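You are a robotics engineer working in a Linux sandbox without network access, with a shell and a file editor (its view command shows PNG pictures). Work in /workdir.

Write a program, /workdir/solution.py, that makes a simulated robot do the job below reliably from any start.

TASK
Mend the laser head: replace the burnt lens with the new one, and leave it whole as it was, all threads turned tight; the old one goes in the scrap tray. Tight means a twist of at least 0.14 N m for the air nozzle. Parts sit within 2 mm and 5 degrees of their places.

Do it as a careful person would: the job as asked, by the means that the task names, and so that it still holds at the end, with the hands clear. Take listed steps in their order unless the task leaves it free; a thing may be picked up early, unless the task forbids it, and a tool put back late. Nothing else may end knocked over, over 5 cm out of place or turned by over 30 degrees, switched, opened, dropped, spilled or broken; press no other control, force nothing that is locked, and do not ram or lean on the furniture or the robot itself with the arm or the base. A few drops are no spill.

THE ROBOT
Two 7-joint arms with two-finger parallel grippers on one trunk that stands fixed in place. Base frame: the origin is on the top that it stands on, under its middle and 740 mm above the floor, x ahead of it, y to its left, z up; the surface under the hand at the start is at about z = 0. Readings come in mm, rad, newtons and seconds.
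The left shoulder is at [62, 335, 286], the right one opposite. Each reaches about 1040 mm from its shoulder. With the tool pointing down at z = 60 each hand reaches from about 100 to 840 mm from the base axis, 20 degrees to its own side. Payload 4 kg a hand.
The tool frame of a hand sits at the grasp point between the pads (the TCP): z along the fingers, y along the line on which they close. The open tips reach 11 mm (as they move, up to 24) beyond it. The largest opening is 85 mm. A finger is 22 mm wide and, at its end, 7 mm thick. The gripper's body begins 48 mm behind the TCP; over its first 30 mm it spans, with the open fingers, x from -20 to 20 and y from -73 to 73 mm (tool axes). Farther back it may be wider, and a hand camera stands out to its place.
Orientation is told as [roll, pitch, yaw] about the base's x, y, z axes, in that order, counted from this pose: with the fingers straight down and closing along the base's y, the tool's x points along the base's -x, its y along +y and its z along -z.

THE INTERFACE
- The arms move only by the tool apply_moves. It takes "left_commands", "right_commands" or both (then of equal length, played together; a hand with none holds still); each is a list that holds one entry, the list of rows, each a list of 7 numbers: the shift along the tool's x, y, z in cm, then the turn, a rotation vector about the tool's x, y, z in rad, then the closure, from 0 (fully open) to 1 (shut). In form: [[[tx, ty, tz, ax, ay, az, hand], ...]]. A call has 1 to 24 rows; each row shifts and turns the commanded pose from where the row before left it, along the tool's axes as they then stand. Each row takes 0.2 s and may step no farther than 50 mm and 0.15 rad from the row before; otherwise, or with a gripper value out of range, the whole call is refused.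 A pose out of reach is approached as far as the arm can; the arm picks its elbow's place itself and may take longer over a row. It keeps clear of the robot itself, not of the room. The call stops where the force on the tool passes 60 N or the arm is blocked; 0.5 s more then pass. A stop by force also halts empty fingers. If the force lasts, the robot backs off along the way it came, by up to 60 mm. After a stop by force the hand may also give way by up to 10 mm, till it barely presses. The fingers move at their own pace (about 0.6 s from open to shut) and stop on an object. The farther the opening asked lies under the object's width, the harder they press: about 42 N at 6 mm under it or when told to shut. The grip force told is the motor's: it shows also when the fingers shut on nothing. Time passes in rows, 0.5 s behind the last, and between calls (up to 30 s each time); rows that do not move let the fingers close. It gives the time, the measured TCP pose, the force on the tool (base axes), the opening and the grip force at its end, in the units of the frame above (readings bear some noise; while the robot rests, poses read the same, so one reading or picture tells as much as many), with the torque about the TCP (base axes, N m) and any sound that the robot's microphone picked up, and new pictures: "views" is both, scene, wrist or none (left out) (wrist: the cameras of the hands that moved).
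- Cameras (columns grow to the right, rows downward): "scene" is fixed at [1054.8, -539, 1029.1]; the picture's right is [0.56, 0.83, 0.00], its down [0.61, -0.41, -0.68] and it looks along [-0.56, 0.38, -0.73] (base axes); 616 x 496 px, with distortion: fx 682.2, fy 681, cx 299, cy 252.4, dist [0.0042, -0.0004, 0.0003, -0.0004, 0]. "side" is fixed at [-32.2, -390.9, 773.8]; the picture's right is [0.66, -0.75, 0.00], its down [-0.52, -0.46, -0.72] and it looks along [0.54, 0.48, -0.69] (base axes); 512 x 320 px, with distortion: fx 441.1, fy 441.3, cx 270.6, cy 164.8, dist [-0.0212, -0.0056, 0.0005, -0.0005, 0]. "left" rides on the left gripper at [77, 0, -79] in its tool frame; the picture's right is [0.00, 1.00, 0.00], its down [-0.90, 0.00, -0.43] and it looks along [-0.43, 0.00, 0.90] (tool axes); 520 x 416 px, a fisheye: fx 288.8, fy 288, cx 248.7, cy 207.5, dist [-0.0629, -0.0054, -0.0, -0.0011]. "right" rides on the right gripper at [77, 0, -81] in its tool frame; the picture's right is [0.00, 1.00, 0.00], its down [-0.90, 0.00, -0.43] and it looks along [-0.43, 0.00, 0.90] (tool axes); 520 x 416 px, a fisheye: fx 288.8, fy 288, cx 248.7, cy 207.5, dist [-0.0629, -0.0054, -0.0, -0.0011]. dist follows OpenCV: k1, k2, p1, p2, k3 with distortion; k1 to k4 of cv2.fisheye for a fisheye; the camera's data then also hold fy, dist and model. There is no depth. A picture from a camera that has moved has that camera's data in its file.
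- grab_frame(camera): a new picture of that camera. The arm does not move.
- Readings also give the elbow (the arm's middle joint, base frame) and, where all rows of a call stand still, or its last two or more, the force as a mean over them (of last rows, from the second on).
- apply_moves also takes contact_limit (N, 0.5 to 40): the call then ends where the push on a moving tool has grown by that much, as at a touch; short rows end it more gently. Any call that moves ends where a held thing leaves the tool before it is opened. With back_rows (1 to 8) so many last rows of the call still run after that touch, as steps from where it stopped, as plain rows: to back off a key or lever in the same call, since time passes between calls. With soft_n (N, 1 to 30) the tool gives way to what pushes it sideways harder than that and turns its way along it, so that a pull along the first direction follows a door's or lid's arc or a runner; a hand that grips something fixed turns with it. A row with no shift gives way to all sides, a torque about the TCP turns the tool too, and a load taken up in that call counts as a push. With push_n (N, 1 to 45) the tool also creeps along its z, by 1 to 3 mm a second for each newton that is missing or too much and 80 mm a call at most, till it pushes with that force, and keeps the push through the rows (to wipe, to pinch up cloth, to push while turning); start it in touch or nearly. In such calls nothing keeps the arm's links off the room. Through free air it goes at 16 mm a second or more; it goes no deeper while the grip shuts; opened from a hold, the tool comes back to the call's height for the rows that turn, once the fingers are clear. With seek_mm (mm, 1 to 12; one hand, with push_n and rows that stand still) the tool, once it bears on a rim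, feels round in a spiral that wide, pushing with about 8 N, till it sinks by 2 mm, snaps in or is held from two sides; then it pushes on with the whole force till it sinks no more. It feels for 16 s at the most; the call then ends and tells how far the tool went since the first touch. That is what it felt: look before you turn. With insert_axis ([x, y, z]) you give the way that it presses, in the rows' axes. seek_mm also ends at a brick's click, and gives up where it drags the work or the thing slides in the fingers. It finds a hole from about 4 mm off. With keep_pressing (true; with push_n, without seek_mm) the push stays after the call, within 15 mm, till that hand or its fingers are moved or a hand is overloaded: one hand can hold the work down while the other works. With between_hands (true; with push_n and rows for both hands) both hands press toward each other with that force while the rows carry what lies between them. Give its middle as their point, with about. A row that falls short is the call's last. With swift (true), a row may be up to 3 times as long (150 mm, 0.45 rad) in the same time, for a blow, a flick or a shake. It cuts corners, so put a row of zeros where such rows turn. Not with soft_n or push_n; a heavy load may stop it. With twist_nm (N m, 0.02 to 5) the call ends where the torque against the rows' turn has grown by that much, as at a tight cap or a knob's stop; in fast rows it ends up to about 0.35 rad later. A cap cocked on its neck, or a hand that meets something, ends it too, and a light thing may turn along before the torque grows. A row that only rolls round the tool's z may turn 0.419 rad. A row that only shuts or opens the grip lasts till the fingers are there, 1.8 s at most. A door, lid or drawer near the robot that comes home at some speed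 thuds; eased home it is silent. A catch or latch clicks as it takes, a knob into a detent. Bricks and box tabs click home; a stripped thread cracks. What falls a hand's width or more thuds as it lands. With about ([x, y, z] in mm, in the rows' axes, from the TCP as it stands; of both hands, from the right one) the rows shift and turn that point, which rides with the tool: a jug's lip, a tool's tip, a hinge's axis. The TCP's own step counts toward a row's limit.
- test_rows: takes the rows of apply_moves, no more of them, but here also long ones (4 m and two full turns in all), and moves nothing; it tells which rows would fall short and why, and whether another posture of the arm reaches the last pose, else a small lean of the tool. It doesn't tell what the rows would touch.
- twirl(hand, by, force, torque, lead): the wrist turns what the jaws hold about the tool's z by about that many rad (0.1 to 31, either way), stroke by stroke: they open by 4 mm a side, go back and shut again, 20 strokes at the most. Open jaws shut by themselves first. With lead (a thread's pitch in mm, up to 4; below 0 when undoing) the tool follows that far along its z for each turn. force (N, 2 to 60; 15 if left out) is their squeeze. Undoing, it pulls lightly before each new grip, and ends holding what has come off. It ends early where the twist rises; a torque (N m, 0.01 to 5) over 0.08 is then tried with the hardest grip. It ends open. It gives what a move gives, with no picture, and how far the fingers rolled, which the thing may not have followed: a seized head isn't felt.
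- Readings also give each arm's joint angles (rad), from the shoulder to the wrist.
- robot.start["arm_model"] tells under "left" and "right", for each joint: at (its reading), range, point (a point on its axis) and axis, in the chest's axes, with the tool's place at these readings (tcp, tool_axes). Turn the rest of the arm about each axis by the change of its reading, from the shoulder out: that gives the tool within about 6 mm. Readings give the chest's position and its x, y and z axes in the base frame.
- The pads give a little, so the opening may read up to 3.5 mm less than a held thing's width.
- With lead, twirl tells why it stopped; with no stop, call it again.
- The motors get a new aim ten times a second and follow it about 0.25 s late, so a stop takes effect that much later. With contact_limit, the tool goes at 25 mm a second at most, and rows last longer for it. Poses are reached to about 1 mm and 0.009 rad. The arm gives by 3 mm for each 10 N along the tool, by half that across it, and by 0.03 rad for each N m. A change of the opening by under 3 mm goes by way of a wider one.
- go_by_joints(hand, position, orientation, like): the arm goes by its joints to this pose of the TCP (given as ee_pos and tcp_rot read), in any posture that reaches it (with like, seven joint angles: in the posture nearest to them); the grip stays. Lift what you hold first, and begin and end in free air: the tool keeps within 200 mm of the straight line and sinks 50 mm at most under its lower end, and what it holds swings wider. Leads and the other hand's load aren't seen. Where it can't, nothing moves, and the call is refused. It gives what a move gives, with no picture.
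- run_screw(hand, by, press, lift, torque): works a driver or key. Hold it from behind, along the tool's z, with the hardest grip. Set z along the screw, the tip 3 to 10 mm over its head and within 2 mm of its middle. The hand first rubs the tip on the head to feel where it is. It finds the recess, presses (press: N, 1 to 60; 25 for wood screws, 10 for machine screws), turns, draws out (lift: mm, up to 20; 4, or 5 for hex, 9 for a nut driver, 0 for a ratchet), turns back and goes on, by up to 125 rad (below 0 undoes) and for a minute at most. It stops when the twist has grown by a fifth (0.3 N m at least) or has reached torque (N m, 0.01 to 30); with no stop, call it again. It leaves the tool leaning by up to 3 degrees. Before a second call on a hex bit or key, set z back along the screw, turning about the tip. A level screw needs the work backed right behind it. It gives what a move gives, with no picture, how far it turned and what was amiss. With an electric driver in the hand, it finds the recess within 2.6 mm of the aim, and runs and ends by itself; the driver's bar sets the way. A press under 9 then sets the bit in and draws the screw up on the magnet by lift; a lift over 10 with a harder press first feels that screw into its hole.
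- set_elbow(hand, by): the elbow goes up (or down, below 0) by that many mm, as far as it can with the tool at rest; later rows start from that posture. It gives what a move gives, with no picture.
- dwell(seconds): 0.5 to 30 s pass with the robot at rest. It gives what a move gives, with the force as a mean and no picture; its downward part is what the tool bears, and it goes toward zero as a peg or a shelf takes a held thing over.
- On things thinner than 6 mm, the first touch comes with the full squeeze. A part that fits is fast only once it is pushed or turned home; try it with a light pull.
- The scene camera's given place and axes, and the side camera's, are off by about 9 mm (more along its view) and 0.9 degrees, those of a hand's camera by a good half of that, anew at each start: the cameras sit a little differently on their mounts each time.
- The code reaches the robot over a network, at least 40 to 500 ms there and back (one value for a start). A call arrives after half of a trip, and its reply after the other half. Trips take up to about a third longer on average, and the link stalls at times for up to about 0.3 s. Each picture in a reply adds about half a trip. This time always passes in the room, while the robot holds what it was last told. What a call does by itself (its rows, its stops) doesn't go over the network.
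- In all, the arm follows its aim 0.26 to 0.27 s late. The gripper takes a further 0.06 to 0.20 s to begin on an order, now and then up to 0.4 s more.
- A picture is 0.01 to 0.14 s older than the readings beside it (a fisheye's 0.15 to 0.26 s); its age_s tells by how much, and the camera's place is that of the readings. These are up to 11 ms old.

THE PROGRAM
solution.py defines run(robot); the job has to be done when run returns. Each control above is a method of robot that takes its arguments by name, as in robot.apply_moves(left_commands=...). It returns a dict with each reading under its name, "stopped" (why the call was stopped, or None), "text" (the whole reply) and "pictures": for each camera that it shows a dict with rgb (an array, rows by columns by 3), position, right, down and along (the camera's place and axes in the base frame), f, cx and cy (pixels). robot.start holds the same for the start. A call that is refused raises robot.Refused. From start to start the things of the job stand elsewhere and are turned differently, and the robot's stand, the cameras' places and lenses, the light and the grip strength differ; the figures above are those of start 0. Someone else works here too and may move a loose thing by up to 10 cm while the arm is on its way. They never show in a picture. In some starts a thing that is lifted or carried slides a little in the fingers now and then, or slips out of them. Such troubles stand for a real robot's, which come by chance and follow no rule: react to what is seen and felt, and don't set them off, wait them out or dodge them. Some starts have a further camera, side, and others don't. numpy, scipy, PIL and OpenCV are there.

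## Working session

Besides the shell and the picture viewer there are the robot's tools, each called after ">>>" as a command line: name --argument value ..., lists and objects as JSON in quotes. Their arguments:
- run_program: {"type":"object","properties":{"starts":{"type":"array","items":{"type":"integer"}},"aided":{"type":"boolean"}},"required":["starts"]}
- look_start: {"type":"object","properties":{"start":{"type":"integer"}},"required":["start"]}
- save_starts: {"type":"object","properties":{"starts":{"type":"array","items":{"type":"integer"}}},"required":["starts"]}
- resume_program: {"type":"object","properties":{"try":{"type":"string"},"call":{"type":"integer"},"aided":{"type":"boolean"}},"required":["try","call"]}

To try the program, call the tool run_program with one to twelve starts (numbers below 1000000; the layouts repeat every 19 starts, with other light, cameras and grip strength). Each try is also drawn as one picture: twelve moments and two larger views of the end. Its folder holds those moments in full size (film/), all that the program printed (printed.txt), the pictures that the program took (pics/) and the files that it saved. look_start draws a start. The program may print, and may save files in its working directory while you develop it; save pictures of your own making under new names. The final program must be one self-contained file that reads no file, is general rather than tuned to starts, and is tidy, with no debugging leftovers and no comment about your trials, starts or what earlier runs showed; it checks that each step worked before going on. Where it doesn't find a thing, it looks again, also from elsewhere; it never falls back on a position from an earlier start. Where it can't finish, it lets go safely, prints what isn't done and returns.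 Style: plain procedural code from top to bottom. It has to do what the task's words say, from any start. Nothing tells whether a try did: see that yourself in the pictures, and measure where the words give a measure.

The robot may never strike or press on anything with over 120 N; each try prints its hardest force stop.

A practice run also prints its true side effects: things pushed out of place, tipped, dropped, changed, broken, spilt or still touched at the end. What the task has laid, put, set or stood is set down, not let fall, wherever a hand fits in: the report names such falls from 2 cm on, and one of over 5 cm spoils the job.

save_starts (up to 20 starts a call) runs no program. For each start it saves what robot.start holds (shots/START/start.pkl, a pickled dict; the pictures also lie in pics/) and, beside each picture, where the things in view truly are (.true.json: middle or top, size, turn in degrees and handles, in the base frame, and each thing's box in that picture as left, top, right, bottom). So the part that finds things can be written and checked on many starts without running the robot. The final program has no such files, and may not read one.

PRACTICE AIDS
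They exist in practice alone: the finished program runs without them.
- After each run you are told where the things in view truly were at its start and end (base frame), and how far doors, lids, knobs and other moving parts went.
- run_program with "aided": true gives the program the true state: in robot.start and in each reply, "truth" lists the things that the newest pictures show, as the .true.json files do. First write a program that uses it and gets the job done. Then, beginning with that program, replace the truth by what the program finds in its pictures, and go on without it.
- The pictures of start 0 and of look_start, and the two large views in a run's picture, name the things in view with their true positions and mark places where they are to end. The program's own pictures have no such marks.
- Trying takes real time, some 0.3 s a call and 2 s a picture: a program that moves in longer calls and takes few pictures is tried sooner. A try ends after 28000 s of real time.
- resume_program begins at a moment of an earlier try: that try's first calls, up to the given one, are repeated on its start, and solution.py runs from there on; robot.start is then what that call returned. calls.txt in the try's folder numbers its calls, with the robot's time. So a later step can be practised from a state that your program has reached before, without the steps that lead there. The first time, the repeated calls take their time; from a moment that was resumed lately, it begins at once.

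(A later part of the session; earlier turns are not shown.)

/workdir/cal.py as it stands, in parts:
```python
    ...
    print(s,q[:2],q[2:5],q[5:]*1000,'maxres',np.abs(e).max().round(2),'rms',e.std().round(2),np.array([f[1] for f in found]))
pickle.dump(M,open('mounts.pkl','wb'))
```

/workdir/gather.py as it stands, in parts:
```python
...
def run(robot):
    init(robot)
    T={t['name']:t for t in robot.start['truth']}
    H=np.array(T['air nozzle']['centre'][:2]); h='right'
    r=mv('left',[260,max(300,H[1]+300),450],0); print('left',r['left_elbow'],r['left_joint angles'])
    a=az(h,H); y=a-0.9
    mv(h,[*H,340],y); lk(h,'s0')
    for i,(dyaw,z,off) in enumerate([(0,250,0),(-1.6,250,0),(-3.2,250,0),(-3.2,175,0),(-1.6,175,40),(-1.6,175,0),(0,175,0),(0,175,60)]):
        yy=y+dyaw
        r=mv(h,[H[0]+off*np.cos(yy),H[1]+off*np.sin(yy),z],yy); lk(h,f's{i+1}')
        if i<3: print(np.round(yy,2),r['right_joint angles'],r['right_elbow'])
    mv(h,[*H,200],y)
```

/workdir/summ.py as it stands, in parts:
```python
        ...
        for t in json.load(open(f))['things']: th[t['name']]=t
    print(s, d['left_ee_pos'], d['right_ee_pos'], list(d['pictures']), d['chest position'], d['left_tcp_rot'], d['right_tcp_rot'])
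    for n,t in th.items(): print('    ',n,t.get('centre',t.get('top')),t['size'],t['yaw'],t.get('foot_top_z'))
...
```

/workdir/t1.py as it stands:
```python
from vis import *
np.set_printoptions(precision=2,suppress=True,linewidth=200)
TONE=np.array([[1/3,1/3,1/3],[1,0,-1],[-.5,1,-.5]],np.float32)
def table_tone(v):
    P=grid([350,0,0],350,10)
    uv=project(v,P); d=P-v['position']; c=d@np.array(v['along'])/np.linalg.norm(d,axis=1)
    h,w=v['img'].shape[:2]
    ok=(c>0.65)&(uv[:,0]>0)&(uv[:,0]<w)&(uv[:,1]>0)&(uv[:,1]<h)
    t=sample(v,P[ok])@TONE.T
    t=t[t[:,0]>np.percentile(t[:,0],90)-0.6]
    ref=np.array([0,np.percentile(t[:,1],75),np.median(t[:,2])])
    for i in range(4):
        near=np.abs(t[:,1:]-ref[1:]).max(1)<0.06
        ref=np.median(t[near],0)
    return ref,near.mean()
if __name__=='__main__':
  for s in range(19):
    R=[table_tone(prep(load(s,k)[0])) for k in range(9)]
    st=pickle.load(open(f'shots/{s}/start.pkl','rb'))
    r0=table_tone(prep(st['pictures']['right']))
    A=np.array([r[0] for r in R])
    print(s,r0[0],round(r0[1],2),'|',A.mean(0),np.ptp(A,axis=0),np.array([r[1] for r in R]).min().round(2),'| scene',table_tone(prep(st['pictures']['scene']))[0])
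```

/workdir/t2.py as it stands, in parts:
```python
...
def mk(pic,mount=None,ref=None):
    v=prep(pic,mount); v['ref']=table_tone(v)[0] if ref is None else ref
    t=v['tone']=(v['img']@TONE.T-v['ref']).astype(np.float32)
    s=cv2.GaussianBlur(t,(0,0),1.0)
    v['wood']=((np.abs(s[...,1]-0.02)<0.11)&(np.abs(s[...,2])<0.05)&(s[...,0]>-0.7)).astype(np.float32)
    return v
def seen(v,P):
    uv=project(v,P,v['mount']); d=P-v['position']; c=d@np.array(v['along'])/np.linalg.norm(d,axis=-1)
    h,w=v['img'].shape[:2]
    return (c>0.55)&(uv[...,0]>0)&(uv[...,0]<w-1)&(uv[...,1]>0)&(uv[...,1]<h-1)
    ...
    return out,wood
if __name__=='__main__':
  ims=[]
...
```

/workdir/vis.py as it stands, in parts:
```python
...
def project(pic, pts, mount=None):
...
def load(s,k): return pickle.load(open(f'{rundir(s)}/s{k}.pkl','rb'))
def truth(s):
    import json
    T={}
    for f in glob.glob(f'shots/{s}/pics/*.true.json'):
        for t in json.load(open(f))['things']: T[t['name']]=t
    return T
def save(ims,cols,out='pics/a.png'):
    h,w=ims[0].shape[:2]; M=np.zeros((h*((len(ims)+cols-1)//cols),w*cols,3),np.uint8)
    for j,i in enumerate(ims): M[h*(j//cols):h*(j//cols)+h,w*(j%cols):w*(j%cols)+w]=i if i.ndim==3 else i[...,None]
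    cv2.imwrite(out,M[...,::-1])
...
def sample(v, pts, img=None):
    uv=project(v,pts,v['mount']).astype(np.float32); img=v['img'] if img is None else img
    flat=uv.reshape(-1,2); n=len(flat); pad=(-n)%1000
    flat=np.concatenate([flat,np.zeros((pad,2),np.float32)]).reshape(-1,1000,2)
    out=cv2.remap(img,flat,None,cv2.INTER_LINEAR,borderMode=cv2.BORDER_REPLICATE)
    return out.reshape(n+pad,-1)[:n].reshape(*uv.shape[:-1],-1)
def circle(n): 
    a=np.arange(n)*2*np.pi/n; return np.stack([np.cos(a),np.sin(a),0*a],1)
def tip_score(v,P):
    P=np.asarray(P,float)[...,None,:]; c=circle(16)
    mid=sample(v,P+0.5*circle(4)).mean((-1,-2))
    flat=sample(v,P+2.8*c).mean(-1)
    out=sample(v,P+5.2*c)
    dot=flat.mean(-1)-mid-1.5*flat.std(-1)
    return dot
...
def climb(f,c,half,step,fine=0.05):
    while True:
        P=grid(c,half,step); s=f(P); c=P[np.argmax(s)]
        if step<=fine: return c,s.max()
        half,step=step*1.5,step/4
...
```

View /workdir/pics/a.png

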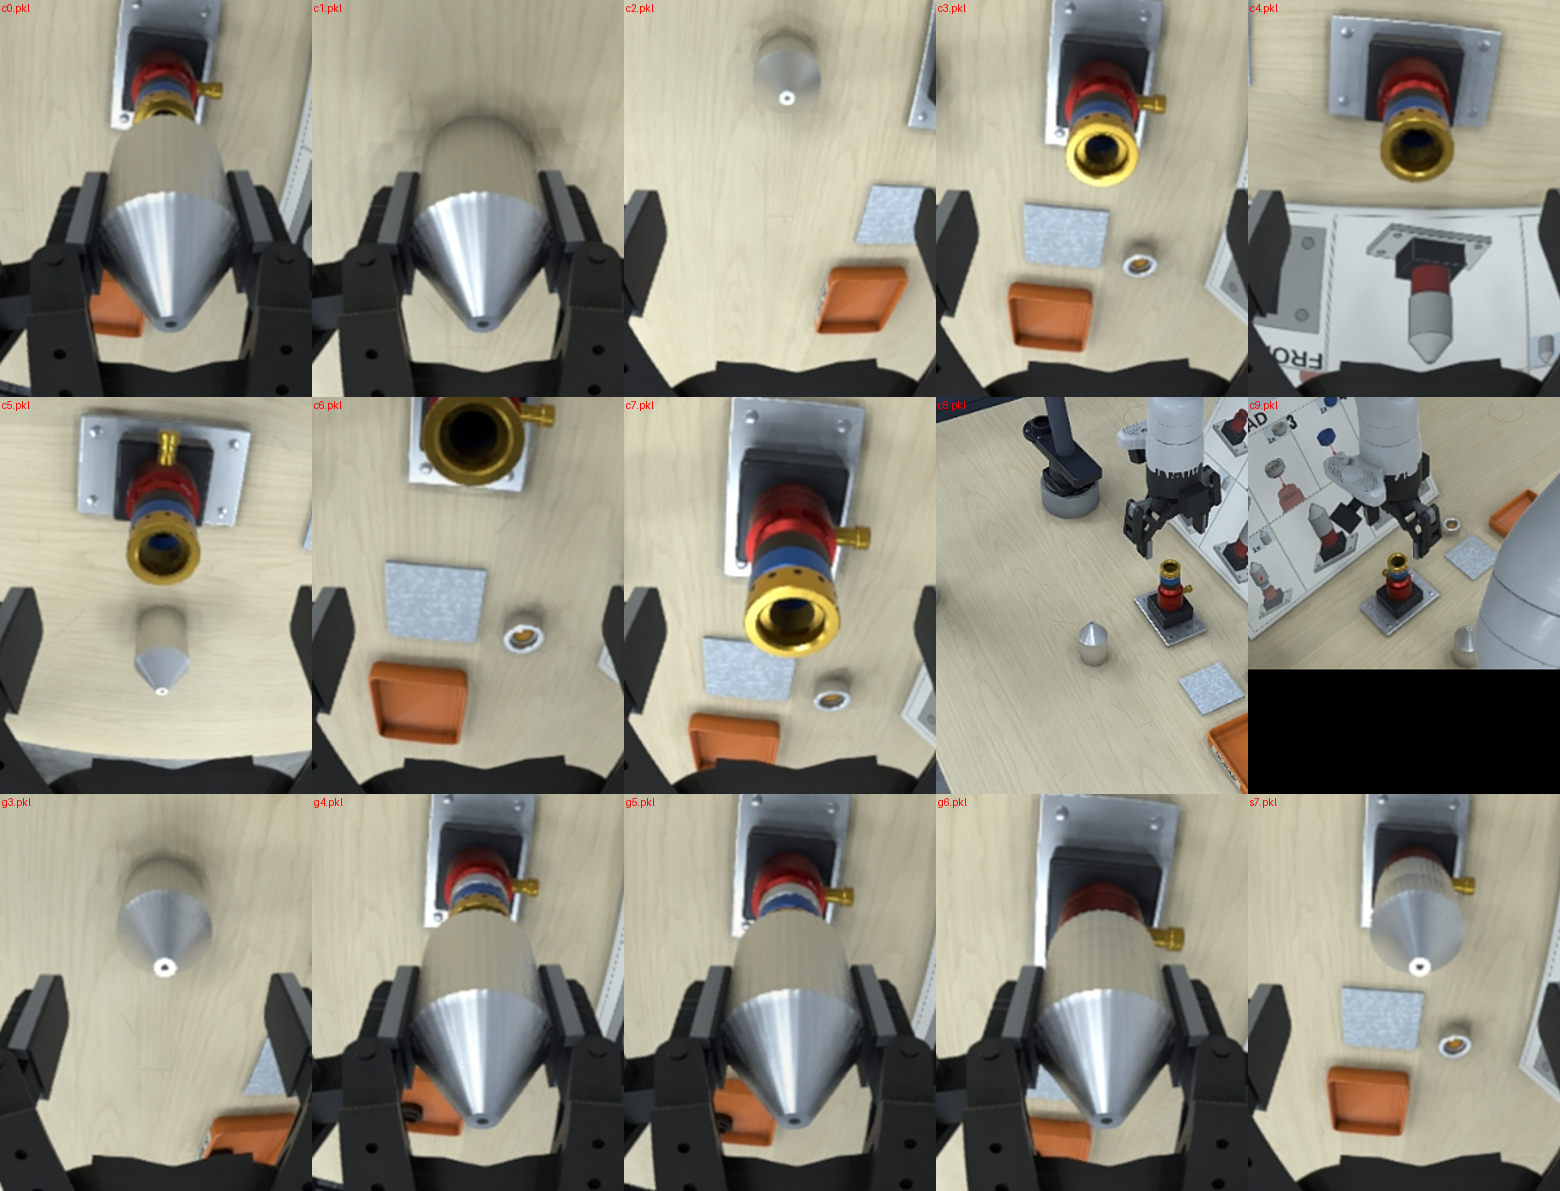

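```bash
cd /workdir; cat > t3.py <<'E'
from t2 import *
M=pickle.load(open('mounts.pkl','rb')); m=M[0][2:]
def edges(v):
    f=cv2.GaussianBlur(v['rgb'].astype(np.float32),(0,0),0.7)
    v['gx']=cv2.Sobel(f,-1,1,0)/8; v['gy']=cv2.Sobel(f,-1,0,1)/8
def circ(v,C,r,arc=None):
    c=circle(72); t=np.stack([-c[:,1],c[:,0],0*c[:,0]],1)
    C=np.asarray(C,float)[...,None,:]
    P=C+r*c; d=project(v,P+0.1*t,v['mount'])-project(v,P,v['mount']); d/=np.linalg.norm(d,axis=-1,keepdims=True)
    s=np.linalg.norm(sample(v,P,v['gx'])*d[...,1:]-sample(v,P,v['gy'])*d[...,:1],axis=-1)
    s=np.sqrt(s)
    if arc is not None:
        u=v['position']-C; u[...,2]=0; u/=np.linalg.norm(u,axis=-1,keepdims=True); w=((u*c).sum(-1)>arc)
        return (s*w).sum(-1)/w.sum(-1)
    return s.mean(-1)
def L(f):
    p,l,t=pickle.load(open(f,'rb')); v=mk(p,m); edges(v); return v,l
if __name__=='__main__':
  for f,z in [('008_start0/d0b',111),('008_start0/d0d',17),('008_start0/d1b',99),('008_start0/d1d',17),('008_start0/d2b',87),('009_start0/f1',17),('009_start0/f2',17),('006_start0/c7',111)]:
    v,l=L(f'runs/{f}.pkl'); c0=[*l['right_ee_pos'][:2],z]
    c,s=climb(lambda P:circ(v,P,15)+circ(v,P,11),c0,4,0.5)
    rs=np.arange(6,17,0.1); pr=np.array([circ(v,c,r) for r in rs])
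    pk=[(round(rs[i],1),round(pr[i],1)) for i in range(1,len(rs)-1) if pr[i]==pr[max(0,i-6):i+7].max()]
    zs=np.arange(-16,-8,.1); pz=[circ(v,c+[0,0,z],15,0.6) for z in zs]
    print(f,c,np.array(c0)[:2],[(float(a),float(b)) for a,b in pk],'bottom',zs[np.argmax(pz)].round(1),round(max(pz),1))
  for f,z in [('006_start0/c1',74),('010_start0/g3',74),('016_start0/s7',139),('016_start0/s4',139),('010_start0/g6',142)]:
    v,l=L(f'runs/{f}.pkl'); c0=[*l['right_ee_pos'][:2],z]
    c,s=climb(lambda P:tip_score(v,P),c0,4,0.5)
    rs=np.arange(0.5,6,0.1); pr=np.array([circ(v,c,r) for r in rs])
    pk=[(round(rs[i],1),round(pr[i],1)) for i in range(1,len(rs)-1) if pr[i]==pr[max(0,i-6):i+7].max()]
    best=max((circ(v,c+[0,0,z],r,-0.1),r,z) for r in np.arange(19,23,.25) for z in np.arange(-30,-18,.25))
    print(f,c,[(float(a),float(b)) for a,b in pk],np.array(best))
E
python t3.py
```

```text
008_start0/d0b [320.31 -13.53 111.  ] [321.4 -13.5] [(11.1, 7.2), (14.3, 7.1)] bottom -10.7 5.1
008_start0/d0d [ 397.65 -151.03   17.  ] [ 398.9 -150.5] [(10.8, 6.8), (14.3, 6.0)] bottom -10.4 4.0
008_start0/d1b [320.21 -12.43  99.  ] [320.9 -12.4] [(10.6, 6.0), (14.3, 6.7)] bottom -10.4 4.5
008_start0/d1d [ 470.02 -149.56   17.  ] [ 470.9 -149.4] [(11.0, 5.7), (14.3, 5.9)] bottom -9.8 5.1
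008_start0/d2b [319.73 -13.43  87.  ] [321.2 -13.3] [(6.4, 1.3), (10.4, 3.0), (14.4, 4.2)] bottom -9.8 4.6
009_start0/f1 [587.39  19.3   17.  ] [589.3  19.8] [(6.7, 5.3), (10.6, 7.3), (14.6, 7.7)] bottom -8.5 2.3
009_start0/f2 [587.54  19.32  17.  ] [588.6  18.7] [(10.9, 6.0), (14.5, 6.2)] bottom -10.0 2.8
006_start0/c7 [320.16 -13.26 111.  ] [320.  -13.6] [(10.2, 6.3), (11.1, 6.6), (14.2, 5.7)] bottom -10.3 5.6
006_start0/c1 [ 318.84 -148.71   74.  ] [(1.3, 5.7), (3.9, 4.7)] [  4.03  20.   -25.75]
010_start0/g3 [ 320.75 -149.84   74.  ] [(1.1, 9.2), (4.1, 7.0)] [  3.39  20.5  -26.  ]
016_start0/s7 [320.94 -12.82 139.  ] [(1.2, 9.1), (4.0, 6.9)] [  3.63  20.75 -26.  ]
016_start0/s4 [320.79 -12.54 139.  ] [(1.2, 7.0), (4.0, 3.2)] [  4.48  20.75 -26.25]
010_start0/g6 [319.62 -12.66 142.  ] [(1.3, 6.2), (3.9, 4.1)] [  3.65  19.75 -26.  ]
```

```bash
cd /workdir; ls runs; for r in 003 004 005 006; do echo == $r; tail -n 14 runs/${r}_start0/calls.txt | cut -c1-230; done; echo; tail -n 12 runs/005_start0/printed.txt | cut -c1-600
```

```text
002_start0
003_start0
004_start0
005_start0
006_start0
007_start0
008_start0
009_start0
010_start0
011_start0
012_start0
013_start0
014_start12
014_start18
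015_start1
015_start18
015_start2
015_start3
015_start4
015_start5
015_start6
015_start7
015_start8
016_start0
016_start10
016_start11
016_start13
016_start14
016_start15
016_start16
016_start17
016_start9
== 003
20 29.9 s apply_moves
21 30.3 s grab_frame
22 52.9 s twirl
23 53.3 s grab_frame
24 75.9 s twirl
25 76.3 s grab_frame
26 99.0 s twirl
27 99.4 s grab_frame
28 122.3 s twirl
29 122.7 s grab_frame
30 145.5 s twirl
31 145.9 s grab_frame
32 168.4 s twirl
33 168.8 s grab_frame
== 004
44 278.0 s twirl
45 278.4 s grab_frame
46 296.2 s twirl
47 296.7 s grab_frame
48 336.0 s twirl
49 336.4 s grab_frame
50 362.3 s twirl
51 362.7 s grab_frame
52 401.2 s twirl
53 401.6 s grab_frame
54 427.5 s twirl
55 427.9 s grab_frame
56 463.3 s twirl
57 463.7 s grab_frame
== 005
43 203.3 s apply_moves
44 203.6 s grab_frame
45 205.7 s apply_moves
46 206.1 s grab_frame
47 208.3 s apply_moves
48 208.7 s grab_frame
49 210.8 s apply_moves
50 211.2 s grab_frame
51 213.3 s apply_moves
52 213.8 s grab_frame
53 215.8 s apply_moves
54 216.2 s grab_frame
55 218.2 s apply_moves
56 218.6 s grab_frame
== 006
54 219.1 s apply_moves
55 219.5 s grab_frame
56 223.1 s apply_moves
57 223.5 s grab_frame
58 230.1 s apply_moves
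59 230.4 s grab_frame
60 233.9 s apply_moves
61 235.3 s apply_moves
62 235.8 s grab_frame
63 237.2 s apply_moves
64 237.7 s grab_frame
65 239.2 s apply_moves
66 239.6 s grab_frame
67 240.2 s grab_frame

t: 205.7  |right_ee_pos: [321.8, -14.3, 118.2]  |right_tcp_rot: [0.007, 0.01, 0.328]  |right_wrist_force: [0.5, 0.1, -1.1]  |right_mean force: [0.01, 0.3, -0.77]  |right_torque: [0.0, 0.0, 0.04]  |right_grip_width: 40.5  |right_gripper_force: 41.1  |right_joint angles: [0.251, 0.703, -0.949, 1.88, 0.695, 0.935, 1.941]  |right joints allow a turn about the tool's z of: [6.283, -1.571]
[([321.0, -14.0, 113.0], -174.0, 0)]
t: 208.3  |right_ee_pos: [322.1, -14.2, 117.8]  |right_tcp_rot: [0.01, 0.004, 0.623]  |right_wrist_force: [0.1, 0.3, -1.6]  |right_mean force: [-0.26, -0.25, -0.69]  |right_torque: [0.0, 0.03, -0.01]  |right_grip_width: 40.5  |right_gripper_force: 40.7  |right_joint angles: [0.216, 0.74, -1.021, 1.881, 0.759, 0.969, 2.18]  |right joints allow a turn about the tool's z of: [6.283, -1.222]
[([322.0, -14.0, 113.0], -157.0, 1)]
t: 210.8  |right_ee_pos: [321.9, -14.2, 116.8]  |right_tcp_rot: [0.011, 0.004, 0.923]  |right_wrist_force: [-0.3, -0.5, -0.1]  |right_mean force: [-0.04, -0.39, -0.89]  |right_torque: [-0.01, 0.0, -0.01]  |right_grip_width: 40.5  |right_gripper_force: 41.1  |right_joint angles: [0.187, 0.784, -1.093, 1.88, 0.817, 1.014, 2.426]  |right joints allow a turn about the tool's z of: [6.283, -0.873]
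[([322.0, -15.0, 112.0], -140.0, 1)]
t: 213.3  |right_ee_pos: [322.2, -13.7, 117.7]  |right_tcp_rot: [0.012, 0.0, 1.229]  |right_wrist_force: [0.5, 0.0, -1.2]  |right_mean force: [-0.18, -0.11, -0.54]  |right_torque: [-0.01, 0.0, 0.01]  |right_grip_width: 40.5  |right_gripper_force: 40.4  |right_joint angles: [0.161, 0.829, -1.162, 1.876, 0.871, 1.061, 2.683]  |right joints allow a turn about the tool's z of: [6.283, -0.698]
[([322.0, -14.0, 113.0], -122.0, 1)]
t: 215.8  |right_ee_pos: [322.0, -13.9, 117.2]  |right_tcp_rot: [0.012, -0.002, 1.527]  |right_wrist_force: [0.4, 0.3, -1.3]  |right_mean force: [0.14, 0.2, -0.46]  |right_torque: [0.0, -0.01, -0.01]  |right_grip_width: 40.5  |right_gripper_force: 40.4  |right_joint angles: [0.141, 0.874, -1.225, 1.874, 0.92, 1.112, 2.937]  |right joints allow a turn about the tool's z of: [6.283, -0.349]
[([322.0, -14.0, 113.0], -105.0, 1)]
t: 218.2  |right_ee_pos: [322.3, -14.0, 117.8]  |right_tcp_rot: [0.005, -0.005, 1.826]  |right_wrist_force: [0.0, 0.5, -0.9]  |right_mean force: [-0.17, -0.63, -0.59]  |right_torque: [0.03, 0.01, -0.02]  |right_grip_width: 40.5  |right_gripper_force: 40.9  |right_joint angles: [0.096, 1.096, -1.499, 1.878, 1.126, 1.365, 3.058]  |right joints allow a turn about the tool's z of: [6.283, 0.0]
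[([322.0, -15.0, 113.0], -88.0, 1)]
```

```bash
cd /workdir; tail -n 14 runs/004_start0/printed.txt | cut -c1-700; echo ==; tail -n 16 runs/011_start0/printed.txt | cut -c1-500
```

```text
t: 278.0  |right_ee_pos: [321.8, -12.8, 111.8]  |right_tcp_rot: [0.002, 0.007, 0.705]  |right_wrist_force: [-0.1, 1.0, 0.2]  |right_mean force: [0.07, -0.01, 0.32]  |right_torque: [0.02, 0.01, 0.04]  |right_grip_width: 61.5  |right_gripper_force: 0.0  |right_joint angles: [0.23, 0.759, -1.018, 1.88, 0.78, 0.976, 2.238]  |fingers rolled: -0.925  |strokes: 2  |stopped: the twist at the wrist rose to the torque asked for
[{'name': 'air nozzle', 'centre': [322.0, -13.0, 105.0], 'size': [42.0, 42.0, 74.0], 'yaw': 170.0, 'tilt': 0, 'foot_top_z': [68.0, 142.0]}]
t: 296.2  |right_ee_pos: [322.0, -12.5, 111.9]  |right_tcp_rot: [0.0, 0.008, 0.721]  |right_wrist_force: [-0.6, 0.3, -0.1]  |right_mean force: [0.2, -0.13, -0.09]  |right_torque: [-0.06, 0.01, -0.01]  |right_grip_width: 61.5  |right_gripper_force: 0.0  |right_joint angles: [0.23, 0.761, -1.021, 1.876, 0.782, 0.979, 2.253]  |fingers rolled: -0.995  |strokes: 2  |stopped: the twist at the wrist rose to the torque asked for
[{'name': 'air nozzle', 'centre': [322.0, -13.0, 105.0], 'size': [42.0, 42.0, 74.0], 'yaw': 170.0, 'tilt': 0, 'foot_top_z': [68.0, 142.0]}]
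t: 336.0  |right_ee_pos: [322.3, -12.9, 112.9]  |right_tcp_rot: [0.0, 0.005, 0.134]  |right_wrist_force: [-1.0, -0.2, -0.4]  |right_mean force: [0.1, -0.06, 0.03]  |right_torque: [0.03, -0.03, 0.01]  |right_grip_width: 61.5  |right_gripper_force: 0.2  |right_joint angles: [0.297, 0.684, -0.876, 1.883, 0.663, 0.899, 1.777]  |fingers rolled: -2.059  |strokes: 4  |stopped: the twist at the wrist rose to the torque asked for
[{'name': 'air nozzle', 'centre': [322.0, -13.0, 105.0], 'size': [42.0, 42.0, 74.0], 'yaw': 169.0, 'tilt': 0, 'foot_top_z': [68.0, 142.0]}]
t: 362.3  |right_ee_pos: [322.3, -12.9, 113.7]  |right_tcp_rot: [-0.005, 0.005, -0.292]  |right_wrist_force: [-0.3, 0.7, -0.3]  |right_mean force: [0.04, 0.06, -0.16]  |right_torque: [0.02, -0.02, 0.03]  |right_grip_width: 61.4  |right_gripper_force: 0.0  |right_joint angles: [0.358, 0.639, -0.768, 1.883, 0.571, 0.86, 1.435]  |fingers rolled: -1.292  |strokes: 3  |stopped: the twist at the wrist rose to the torque asked for
[{'name': 'air nozzle', 'centre': [322.0, -13.0, 105.0], 'size': [42.0, 42.0, 74.0], 'yaw': 168.0, 'tilt': 0, 'foot_top_z': [68.0, 142.0]}]
t: 401.2  |right_ee_pos: [320.9, -13.0, 114.9]  |right_tcp_rot: [0.007, 0.0, 0.14]  |right_wrist_force: [-0.1, -0.9, -0.3]  |right_mean force: [0.21, 0.05, 0.09]  |right_torque: [-0.01, 0.01, 0.02]  |right_grip_width: 62.6  |right_gripper_force: 0.1  |right_joint angles: [0.29, 0.675, -0.885, 1.894, 0.665, 0.892, 1.777]  |fingers rolled: -2.059  |strokes: 4  |stopped: the twist at the wrist rose to the torque asked for
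[{'name': 'air nozzle', 'centre': [322.0, -13.0, 105.0], 'size': [42.0, 42.0, 74.0], 'yaw': 168.0, 'tilt': 0, 'foot_top_z': [68.0, 142.0]}]
t: 427.5  |right_ee_pos: [321.1, -12.6, 115.4]  |right_tcp_rot: [-0.002, 0.005, -0.342]  |right_wrist_force: [0.3, 0.0, -0.7]  |right_mean force: [-0.03, 0.2, 0.23]  |right_torque: [0.0, -0.02, -0.02]  |right_grip_width: 61.4  |right_gripper_force: 0.1  |right_joint angles: [0.363, 0.628, -0.759, 1.885, 0.56, 0.857, 1.391]  |fingers rolled: -1.204  |strokes: 3  |stopped: the twist at the wrist rose to the torque asked for
[{'name': 'air nozzle', 'centre': [322.0, -13.0, 105.0], 'size': [42.0, 42.0, 74.0], 'yaw': 167.0, 'tilt': 0, 'foot_top_z': [68.0, 142.0]}]
t: 463.3  |right_ee_pos: [321.5, -13.5, 118.2]  |right_tcp_rot: [-0.003, -0.003, -1.431]  |right_wrist_force: [0.2, -0.3, -0.1]  |right_mean force: [0.04, 0.07, -0.01]  |right_torque: [-0.01, -0.03, 0.01]  |right_grip_width: 62.3  |right_gripper_force: 0.0  |right_joint angles: [0.548, 0.543, -0.468, 1.888, 0.332, 0.792, 0.515]  |fingers rolled: -3.142  |strokes: 4
[{'name': 'air nozzle', 'centre': [322.0, -13.0, 105.0], 'size': [42.0, 42.0, 74.0], 'yaw': 172.0, 'tilt': 0, 'foot_top_z': [68.0, 142.0]}]
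==
    [([322.0, -13.0, 103.0], -31.0, 0)]
628.8 [321.7, -12.8, 106.9] [0.005, -0.017, 1.41] [0.12, -0.01, -0.03] [0.02, 0.02, 0.02] 61.1 ['fingers rolled: 2.007', 'strokes: 3', 'stopped: the twist at the wrist rose to the torque asked for']
    [([322.0, -13.0, 102.0], -173.0, 0)]
grip 41.0 41.5 [-0.05, -0.05, 0.13] [-0.01, 0.02, 0.01] [321.7, -12.8, 107.0]
1.377 [0.01, -0.01, 0.13] []
1.339 [-0.02, 0.02, 0.14] []
1.298 [0.01, -0.05, 0.21] []
1.257 [0.02, -0.03, 0.2] []
1.22 [-0.02, -0.01, 0.23] []
1.183 [0.0, 0.0, 0.25] []
1.14 [-0.01, -0.02, 0.25] []
1.094 [-0.16, -0.38, 0.15] []
1.065 [-0.39, -0.6, 0.85] []
    [([322.0, -13.0, 102.0], 167.0, 0)]
grip 59.5 0.0 [-0.39, 0.13, -0.61] [0.02, 0.01, 0.02] [322.3, -12.8, 107.8]
    [([322.0, -13.0, 102.0], 167.0, 0)]
```

```bash
cd /workdir; cat > main.py <<'E'
"""Replace the burnt lens of the laser head.

The right arm does the work and is guided by its hand camera; the left arm stands aside.
Lengths are in mm, angles in rad, and places in the base frame unless a name says otherwise.
"""
from types import SimpleNamespace

import cv2
import numpy as np
from scipy import ndimage, optimize
from scipy.spatial.transform import Rotation

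# The laser head, from the table up.
BODY_TOP = 75.0
NOZZLE_TOP = 139.0
THREAD_LENGTH = 3.0
THREAD_PITCH = 1.0
TIGHT_TWIST = 0.22
TRAY_FLOOR = 4.0
TRAY_RIM = 22.0

# A part is placed by the middle of its top. `pinch` is how far under its top it is gripped and `pad` how far beyond
# the TCP. `edges` are circles (radius, depth under the top, seen on the near side only) and `marks` are rings seen
# from above (colour, inner radius, outer radius, whether the colour is there).
RING = dict(height=17.0, width=30.0, opening=48.0, pinch=4.5, pad=19.0,
            edges=[(14.5, 0.3, False), (10.9, 0.3, False), (15.0, 11.0, True)])
NOZZLE = SimpleNamespace(name='air nozzle', height=74.0, width=42.0, opening=70.0, pinch=34.0, pad=0.0,
                         seat=NOZZLE_TOP + THREAD_LENGTH,
                         edges=[(1.25, 0.0, False), (4.0, 0.0, False), (21.0, 26.0, True)],
                         marks=[('silver', 0, 11, True), ('silver', 27, 33, False)])
AIR_RING = SimpleNamespace(name='air ring', seat=111.0, **RING,
                           marks=[('brass', 11, 14, True), ('brass', 24, 28, False)])
SPACER = SimpleNamespace(name='spacer', seat=99.0, **RING,
                         marks=[('blue', 11, 14, True), ('blue', 24, 28, False)])
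BURNT_LENS = SimpleNamespace(name='burnt lens', seat=87.0, **RING,
                             marks=[('dark', 0, 14, True), ('dark', 24, 28, False)])
NEW_LENS = SimpleNamespace(name='new lens', seat=87.0, **RING,
                           marks=[('silver', 11, 14, True), ('amber', 0, 6, True), ('amber', 12, 17, False)])

# The robot.
RIGHT_SHOULDER = np.array([62.0, -335.0, 286.0])
LEFT_SHOULDER = np.array([62.0, 335.0, 286.0])
TOOL_LENGTH = 310.0
WRIST_REACH = (275.0, 690.0)
DOWN = np.diag([-1.0, 1.0, -1.0])
UP = np.array([0.0, 0.0, 1.0])
LEANS = (0.0, 0.2, -0.2, 0.35, -0.35, 0.5, -0.5)

# The map of the table.
MAP_MIDDLE = np.array([400.0, 0.0, 0.0])
MAP_REACH = 640.0
MAP_CELL = 4.0

job = SimpleNamespace()


class Stuck(Exception):
    """A step cannot be finished."""


# ---------------------------------------------------------------- geometry

def wrap(angle):
    return (angle + np.pi) % (2 * np.pi) - np.pi


def turn(vector):
    return Rotation.from_rotvec(vector).as_matrix()


def at_height(point, z):
    return np.array([point[0], point[1], z], float)


def gap(a, b):
    """The distance between points, seen from above."""
    return np.linalg.norm(np.asarray(a)[..., :2] - np.asarray(b)[..., :2], axis=-1)


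def tilt_of(axis):
    """The rotation vector that tips the vertical onto an axis."""
    side = np.cross(UP, axis)
    return side / np.sinc(np.arctan2(np.linalg.norm(side), axis[2]) / np.pi)


def tool_axes(yaw, lean=0.0):
    """The tool pointing down at a yaw, then leant about the line on which the fingers close."""
    return turn(yaw * UP) @ DOWN @ turn([0.0, lean, 0.0])


def tilt_and_yaw(axes):
    tilt = tilt_of(-axes[:, 2])
    level = turn(-tilt) @ axes @ DOWN
    return tilt, np.arctan2(level[1, 0], level[0, 0])


def circle(count):
    angles = np.arange(count) * 2 * np.pi / count
    return np.stack([np.cos(angles), np.sin(angles), np.zeros(count)], 1)


def square(middle, reach, step):
    """A level grid of points; its first index runs along x."""
    span = np.arange(-reach, reach + step / 2, step)
    x, y = np.meshgrid(span, span, indexing='ij')
    return middle + np.stack([x, y, np.zeros_like(x)], -1)


# ---------------------------------------------------------------- pictures

def camera_pose(picture, mount):
    """The camera's place and axes, corrected by the shift and turn of its mount."""
    axes = np.stack([picture['right'], picture['down'], picture['along']], 1)
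    return picture['position'] + axes @ mount[:3], axes @ turn(mount[3:])


def project(view, points):
    position, axes = view['pose']
    x, y, z = np.moveaxis((points - position) @ axes, -1, 0)
    radius = np.hypot(x, y) + 1e-9
    angle = np.arctan2(radius, z)
    if view.get('model') == 'fisheye':
        scale = angle * np.polyval([*view['dist'][::-1], 1.0], angle ** 2) / radius
    else:
        scale = 1 / np.maximum(z, 1.0)
    pixels = np.stack([view['cx'] + view['f'] * scale * x, view['cy'] + view.get('fy', view['f']) * scale * y], -1)
    return np.where(angle[..., None] < 1.0, pixels, -1000.0)


def read_pixels(image, pixels):
    """The image's values at a 2-d array of pixels; zero outside it."""
    return cv2.remap(image.astype(np.float32, copy=False), pixels.astype(np.float32), None, cv2.INTER_LINEAR)


def sample(view, image, points):
    return read_pixels(image, project(view, points))


def table_tone(view, tone):
    """The tone of the wood: the warm one among the common light tones on the table's plane."""
    points = square(MAP_MIDDLE, 360, 10)
    tones = sample(view, tone, points)[sample(view, np.ones(tone.shape[:2]), points) > 0.99]
    if len(tones) < 200:
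        tones = tone[::8, ::8].reshape(-1, 3)
    tones = tones[tones[:, 0] > np.percentile(tones[:, 0], 90) - 0.6]
    wood = np.array([0.0, np.percentile(tones[:, 1], 75), np.median(tones[:, 2])])
    for _ in range(4):
        distance = np.abs(tones[:, 1:] - wood[1:]).max(1)
        wood = np.median(tones[distance <= max(0.06, distance.min())], 0)
    return wood


def make_view(picture, mount=np.zeros(6), wood=None):
    """A picture with its gradients and its colours, which are judged against the wood of the table."""
    view = dict(picture, pose=camera_pose(picture, mount))
    rgb = cv2.GaussianBlur(picture['rgb'].astype(np.float32), (0, 0), 0.7)
    view['dx'], view['dy'] = cv2.Sobel(rgb, -1, 1, 0) / 8, cv2.Sobel(rgb, -1, 0, 1) / 8
    tone = np.log(rgb + 12) @ np.array([[1 / 3, 1 / 3, 1 / 3], [1, 0, -1], [-0.5, 1, -0.5]], np.float32).T
    view['wood tone'] = table_tone(view, tone) if wood is None else wood
    light, warm, green = np.moveaxis(tone - view['wood tone'], -1, 0)
    woody = (np.abs(warm - 0.02) < 0.11) & (np.abs(green) < 0.05) & (light > -0.7)
    colours = dict(wood=cv2.medianBlur(woody.astype(np.uint8), 5),
                   dark=(light < -0.85) & (np.abs(warm) < 0.45),
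                   red=(warm > 0.3) & (green < -0.25) & (light < -0.5),
                   orange=(warm > 0.5) & (green < -0.03) & (green > -0.3),
                   brass=(warm > 0.25) & (green > 0.06),
                   amber=(warm > 0.3) & (green > -0.03),
                   blue=warm < -0.65,
                   silver=((warm < -0.08) | (rgb.min(-1) > 240)) & (warm > -0.6) & (light > -0.85))
    view.update({name: mask.astype(np.float32) for name, mask in colours.items()})
    return view


def ring_share(mask, inner, outer, step):
    """The share of a ring around each cell that the mask covers."""
    radius = gap(square(np.zeros(3), step * np.ceil(outer / step), step), np.zeros(3))
    kernel = ((radius >= inner) & (radius <= outer)).astype(np.float32)
    return np.clip(cv2.filter2D(mask, -1, kernel / kernel.sum()), 0, 1)


def best_cell(points, score):
    index = np.unravel_index(np.argmax(score), score.shape)
    return points[index], float(score[index])


def edge_strength(view, part, poses):
    """How well the part's circles lie on edges of the picture, for poses (x, y, z, tilt about x, tilt about y)."""
    axes = turn(np.pad(poses[:, 3:], ((0, 0), (0, 1))))
    spokes = np.einsum('nij,kj->nki', axes, circle(36))
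    total = 0.0
    for radius, depth, near_only in part.edges:
        middle = (poses[:, :3] - depth * axes[:, :, 2])[:, None]
        pixels = project(view, middle + radius * spokes)
        along = np.roll(pixels, 1, 1) - np.roll(pixels, -1, 1)
        along /= np.linalg.norm(along, axis=-1, keepdims=True) + 1e-9
        across = read_pixels(view['dx'], pixels) * along[..., 1:] - read_pixels(view['dy'], pixels) * along[..., :1]
        strength = np.sqrt(np.linalg.norm(across, axis=-1))
        if near_only:
            strength = strength * (circle(36) @ (view['pose'][0] - poses[0, :3]) > 0)
        total = total + strength.mean(1)
    return total


def fit_part(views, part, start, spread):
    """The pose within `spread` of `start` at which the part's edges fit the views best, and the edges' strength."""
    random = np.random.default_rng(0)
    start, spread = np.asarray(start, float), np.asarray(spread, float)
    poses = start + spread * random.uniform(-1, 1, (1500, 5))
    best = start
    for _ in range(10):
        poses = np.clip(poses, start - spread, start + spread)
        poses[0] = best
        strength = np.mean([edge_strength(view, part, poses) for view in views], 0)
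        elite = poses[np.argsort(-strength)[:20]]
        best = elite[0]
        poses = best + random.normal(size=(300, 20)) @ (elite - elite.mean(0)) * 0.27
    return best, float(strength.max())


def colour_match(view, part, middle, reach):
    """A grid around the part's top and how well its colours match at each point."""
    points = square(middle, reach + 36, 1.5)
    pixels = project(view, points)
    score = (gap(points, middle) <= reach).astype(float)
    for colour, inner, outer, there in part.marks:
        share = ring_share(read_pixels(view[colour], pixels), inner, outer, 1.5)
        score *= share if there else 1 - share
    return points, score


# ---------------------------------------------------------------- the table and what stands on it

def map_points():
    return square(MAP_MIDDLE, MAP_REACH, MAP_CELL)


def map_value(chart, points):
    cells = np.round((points[..., :2] - MAP_MIDDLE[:2] + MAP_REACH) / MAP_CELL).astype(int).clip(0, len(chart) - 1)
    return chart[cells[..., 0], cells[..., 1]]


def add_to_map(view):
    """Note where bare wood is seen. What is left over in large patches counts as tall."""
    job.bare |= sample(view, view['wood'], map_points()) > 0.9
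    patches, count = ndimage.label(ndimage.binary_opening(~job.bare, iterations=3, border_value=1))
    areas = np.bincount(patches.ravel(), minlength=count + 1) * MAP_CELL ** 2
    tall = (patches > 0) & (areas[patches] > 36000)
    job.to_tall = (ndimage.distance_transform_edt(~tall) - ndimage.distance_transform_edt(tall)) * MAP_CELL


def obstacles(without):
    """Upright cylinders (x, y, radius, height) for the head, the tray's rim and the parts that lie about."""
    found = [[*top[:2], job.parts[name].width / 2, top[2]] for name, top in job.lying.items() if name not in without]
    if job.head is not None and 'head' not in without:
        found += [[*job.head[:2], *size] for size in ((42, 62), (22, job.head[2]))]
    if job.tray is not None:
        for a, b in zip(job.tray, np.roll(job.tray, 1, 0)):
            found += [[*point[:2], 3, TRAY_RIM] for point in np.linspace(a, b, 12)]
    return np.array(found, float).reshape(-1, 4)


def hand_outline(opening):
    """Points on the fingers, the gripper's body, the camera and the wrist, in the tool's frame."""
    half = opening / 2
    sections = [(11, half + 7, 23), (11, half + 12, 5), (14, half + 26, -15), (20, 73, -48), (20, 36, -48)]
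    points = [[a * x, b * y, z] for x, y, z in sections for a in (-1, 0, 1) for b in (-1, 1)]
    points += [[x, y, z] for x, z in ((55, -70), (80, -70), (105, -90)) for y in (-48, -16, 16, 48)]
    return np.concatenate([points, *(circle(8) * 50 + [0, 0, z] for z in (-90, -170, -250))])


def load_outline():
    """Points around the foot of the held part, in the tool's frame."""
    if job.held is None:
        return np.zeros((0, 3))
    foot = np.concatenate([circle(8) * job.held.width / 2, [[0, 0, 0]]]) + [0, 0, job.held.height]
    return job.hold_top + foot @ turn([0, -job.hold_lean, 0]).T


def clearance(points, without=()):
    """The least room between a set of points and the table, the tall things and the obstacles."""
    height = points[:, 2]
    room = np.maximum(map_value(job.to_tall, points) + 0.35 * height, height - 280).min()
    cylinders = obstacles(without)
    beside = gap(points[:, None], cylinders) - cylinders[:, 2]
    room = np.maximum(beside, height[:, None] - cylinders[:, 3]).min(initial=room)
    return min(room, 5 * (height.min() - 3))


def free_spot(avoid=()):
    """A place on the bare table near the head, in easy reach and with room for the hand around it."""
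    points = map_points()
    reach = gap(points, RIGHT_SHOULDER)
    lacks = [45 - ndimage.distance_transform_edt(job.bare) * MAP_CELL, 110 - job.to_tall,
             115 - gap(points, job.head), 340 - reach, reach - 640]
    lacks += [(100 if top[2] > 30 else 70) - gap(points, top) for top in (*job.lying.values(), *avoid)]
    if job.tray is not None:
        lacks.append(110 - gap(points, job.tray.mean(0)))
    cost = gap(points, job.head) + 10 * sum(np.maximum(lack, 0) for lack in lacks)
    return best_cell(points, -cost)[0]


# ---------------------------------------------------------------- moving the arm

def note(reply):
    job.now.update(reply)
    return reply


def tool_pose():
    return np.array(job.now['right_ee_pos'], float), Rotation.from_euler('xyz', job.now['right_tcp_rot']).as_matrix() @ DOWN


def upward_force():
    return job.now['right_wrist_force'][2]


def wrist_offset(position, axes):
    return position - TOOL_LENGTH * axes[:, 2] - RIGHT_SHOULDER


def wrist_roll(position, axes):
    """About where the last joint would stand at a pose, and the yaw that takes it there from the present pose."""
    here, axes_here = tool_pose()
    bearings = [np.arctan2(*wrist_offset(*pose)[1::-1]) for pose in ((here, axes_here), (position, axes))]
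    swing = wrap(bearings[1] - bearings[0])
    joint = job.now['right_joint angles'][6]
    roll = wrap(joint + tilt_and_yaw(axes)[1] - tilt_and_yaw(axes_here)[1] - swing)
    return roll, roll - joint + swing


def upright_axes(position, roll):
    """The upright tool at a position with its last joint near `roll`."""
    return tool_axes(roll - wrist_roll(position, tool_axes(0.0))[0])


def leg(start, end, yaw_change, step):
    """Poses on the straight way between two poses, a row apart."""
    (tilt, yaw), tilt_end = tilt_and_yaw(start[1]), tilt_and_yaw(end[1])[0]
    angle = abs(yaw_change) + np.linalg.norm(tilt_end - tilt)
    count = int(max(np.linalg.norm(end[0] - start[0]) / step, angle / 0.145)) + 1
    return [(start[0] + share * (end[0] - start[0]),
             turn(tilt + share * (tilt_end - tilt)) @ tool_axes(yaw + share * yaw_change))
            for share in np.arange(1, count + 1) / count]


def rows_through(poses):
    rows, (position, axes) = [], tool_pose()
    for next_position, next_axes in poses:
        shift = axes.T @ (next_position - position) / 10
        rotation = Rotation.from_matrix(axes.T @ next_axes).as_rotvec()
        rows.append([float(value) for value in (*shift, *rotation, job.closure)])
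        position, axes = next_position, next_axes
    return rows


def still_rows(count):
    return [[0.0] * 6 + [job.closure]] * count


def play(rows, **options):
    """Play rows and tell why they were stopped, if they were."""
    for first in range(0, len(rows), 24):
        reply = note(job.robot.apply_moves(right_commands=[rows[first:first + 24]], **options))
        if reply['stopped']:
            return reply['stopped']
    return None


def move(position, axes=None, step=40.0, **options):
    """Go straight to a nearby pose."""
    start = tool_pose()
    axes = start[1] if axes is None else axes
    yaw_change = wrap(tilt_and_yaw(axes)[1] - tilt_and_yaw(start[1])[1])
    return play(rows_through(leg(start, (position, axes), yaw_change, step)), **options)


def settle(position, axes, within=0.45):
    """Go to a pose and correct until the tool stands right over it."""
    for _ in range(5):
        if move(position, axes, 10.0) or gap(tool_pose()[0], position) < within:
            break


def route(position, axes):
    """The lowest way up, across and down to a pose that keeps the hand and its load clear."""
    here, axes_here = tool_pose()
    outline = np.concatenate([hand_outline(job.now['right_grip_width']), load_outline()])
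    yaw_change = wrist_roll(position, axes)[1]
    lowest = max(here[2], position[2])
    ways = []
    for level in [lowest] + [z for z in (90, 130, 170, 210, 260, 330) if z > lowest + 10]:
        start, end = (at_height(here, level), axes_here), (at_height(position, level), axes)
        points = np.concatenate([p + outline @ a.T for p, a in leg(start, end, yaw_change, 15.0)])
        ways.append((min(clearance(points), 15.0), -level))
    level = -max(ways)[1]
    start, end = (at_height(here, level), axes_here), (at_height(position, level), axes)
    step = 45.0 if job.held is None else 30.0
    return (leg((here, axes_here), start, 0.0, step) + leg(start, end, yaw_change, step)
            + leg(end, (position, axes), 0.0, step))


def travel(position, axes):
    """Take the route to a pose; tell whether the tool got there."""
    stopped = play(rows_through(route(position, axes)))
    miss = np.linalg.norm(tool_pose()[0] - position)
    if stopped or miss > 8: dbg('TRAVEL SHORT', position, tool_pose()[0], stopped)  #D
    return not stopped and miss < 8


def reachable(poses):
    (position, axes), rest = poses[0], poses[1:]
    start = tool_pose()
    way = leg(start, (position, axes), wrist_roll(position, axes)[1], 40.0)
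    way = way[:-1][3::4] + [way[-1]] + rest
    return 'every row is in reach' in job.robot.test_rows(right_commands=[rows_through(way[-24:])])['text']


def choose_pose(point, anchor, opening, leans=LEANS, liked_lean=0.0, tilt=(0, 0, 0), without=(), rise=40.0):
    """The tool pose that brings `anchor` (tool frame) to `point` with most room and least lean, in reach."""
    outline = hand_outline(opening)
    options = []
    for lean in leans:
        for yaw in np.arange(36) * np.pi / 18:
            axes = turn(tilt) @ tool_axes(yaw, lean)
            position = point - axes @ anchor
            spans = [np.linalg.norm(wrist_offset(at_height(position, z), axes)) for z in (position[2], max(position[2] + rise, 160))]
            roll, yaw_change = wrist_roll(position, axes)
            cost = (max(WRIST_REACH[0] - min(spans), 0) + max(max(spans) - WRIST_REACH[1], 0)
                    + 60 * max(abs(roll) - 2.2, 0) + 40 * abs(lean - liked_lean) + 0.5 * abs(yaw_change)
                    - min(clearance(position + outline @ axes.T, without), 20.0))
            options.append((cost, position, axes))
    options.sort(key=lambda option: option[0])
    for cost, position, axes in options[:40]:
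        if reachable([(position + rise * UP, axes), (position, axes)]):
            dbg('  pose', position, 'yaw', tilt_and_yaw(axes)[1], 'tilt', tilt_and_yaw(axes)[0][:2], 'cost', cost, 'rank', [o[0] for o in options].index(cost))  #D
            return position, axes
    raise Stuck('a place is out of reach')


def set_opening(width):
    job.closure = float(np.clip(1 - width / 85, 0, 1))
    play(still_rows(1))


def lower_to(position, step=2.0, limit=4.0):
    """Go gently down to a position; tell whether something was touched on the way."""
    free = upward_force()
    for _ in range(4):
        stopped = move(position, step=step, contact_limit=limit)
        if upward_force() - free > 2.5:
            return True
        if not stopped:
            break
    return False


def rise(distance, step=10.0):
    return move(tool_pose()[0] + distance * UP, step=step)


# ---------------------------------------------------------------- looking

def look():
    """A view from the hand camera, taken when the arm has come to rest."""
    note(job.robot.dwell(seconds=0.5))
    return make_view(job.robot.grab_frame(camera='right')['pictures']['right'], job.mount, job.wood_tone)


def look_at(point, distance=150.0):
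    """Look straight down on a point, with the TCP `distance` above it."""
    travel(*choose_pose(point, np.array([70.0, 0.0, distance]), job.now['right_grip_width'], rise=0.0))
    return look()


def lookouts(guess):
    """Points to look at for a thing: where it should be, then around there and around the head."""
    yield at_height(guess, 0.0), 170.0
    yield at_height(guess, 0.0), 300.0
    for middle, radius in ((guess, 120.0), (job.head, 220.0)):
        for point in at_height(middle, 0.0) + radius * circle(5):
            if map_value(job.to_tall, point) > 0 and 250 < gap(point, RIGHT_SHOULDER) < 720:
                yield point, 280.0


def head_candidates(views):
    """Places where something black and red stands alone on the wood, the likeliest first."""
    points = square(MAP_MIDDLE, 500, 4.0)
    wood = np.max([sample(view, view['wood'], points) for view in views], 0)
    score = ring_share(wood, 72, 90, 4.0) ** 2
    for colour, height, most, least in (('dark', 25, 0.5, 0.0), ('red', 50, 0.2, 0.1)):
        shares = [ring_share(sample(view, view[colour], points + height * UP), 0, 30, 4.0) for view in views]
        score = score * (least + np.sqrt(np.minimum(shares, most)).mean(0))
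    score = score * (1.2 - ring_share(wood, 0, 30, 4.0))
    places = []
    for _ in range(2):
        places.append(best_cell(points, score)[0])
        score[gap(points, places[-1]) < 80] = 0
    return places


def calibrate(views, tip, reach):
    """Fit the camera's mount and the nozzle's tip to views from several sides; also give the pixel error left."""
    for _ in range(2):
        seen = [project(view, fit_part([view], NOZZLE, [*tip, 0, 0], [reach, reach, 0, 0, 0])[0][:3]) for view in views]

        def errors(values):
            point = at_height(values, tip[2])
            pixels = [project(dict(view, pose=camera_pose(view, values[2:])), point) for view in views]
            return np.concatenate([np.ravel(np.subtract(pixels, seen)) / 0.2, values[2:5] / 4, values[5:] / 0.008])

        fit = optimize.least_squares(errors, [*tip[:2], *np.zeros(6)], loss='soft_l1', x_scale=[1] * 5 + [0.003] * 3)
        tip, reach = at_height(fit.x, tip[2]), 3.0
        views = [dict(view, pose=camera_pose(view, fit.x[2:])) for view in views]
    return tip, fit.x[2:], 0.2 * fit.fun[:-6].std()


def see_tray(view):
    """The corners of the tray's rim, if the view shows all of it."""
    points = square(at_height(view['pose'][0], TRAY_RIM), 480, 2.0)
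    orange = ndimage.binary_closing(sample(view, view['orange'], points) > 0.5, iterations=2)
    patches, count = ndimage.label(ndimage.binary_fill_holes(orange & (map_value(job.to_tall, points) > 0)))
    areas = np.bincount(patches.ravel(), minlength=2)[1:] * 4.0
    if areas.max() < 6000:
        return None
    box = cv2.minAreaRect(points[patches == 1 + areas.argmax()][:, :2].astype(np.float32))
    dbg('  tray', np.array(box[0]), np.array(box[1]), box[2], areas.max())  #D
    if not (75 < min(box[1]) < 105 and 100 < max(box[1]) < 130):
        return None
    return np.pad(cv2.boxPoints(box).astype(float), ((0, 0), (0, 1)))


def see_part(view, part, guess, reach):
    """Roughly where the top of a part is that stands on the table within `reach` of a guess, or None."""
    points, score = colour_match(view, part, at_height(guess, part.height), reach)
    score *= (map_value(job.to_tall, points) > 0) & (gap(points, job.head) > 40)
    for _ in range(3):
        top, match = best_cell(points, score)
        if match < 0.15:
            break
        slack = 12.0 if part is NOZZLE else 4.0
        pose, strength = fit_part([view], part, [*top, 0, 0], [slack, slack, 0, 0, 0])
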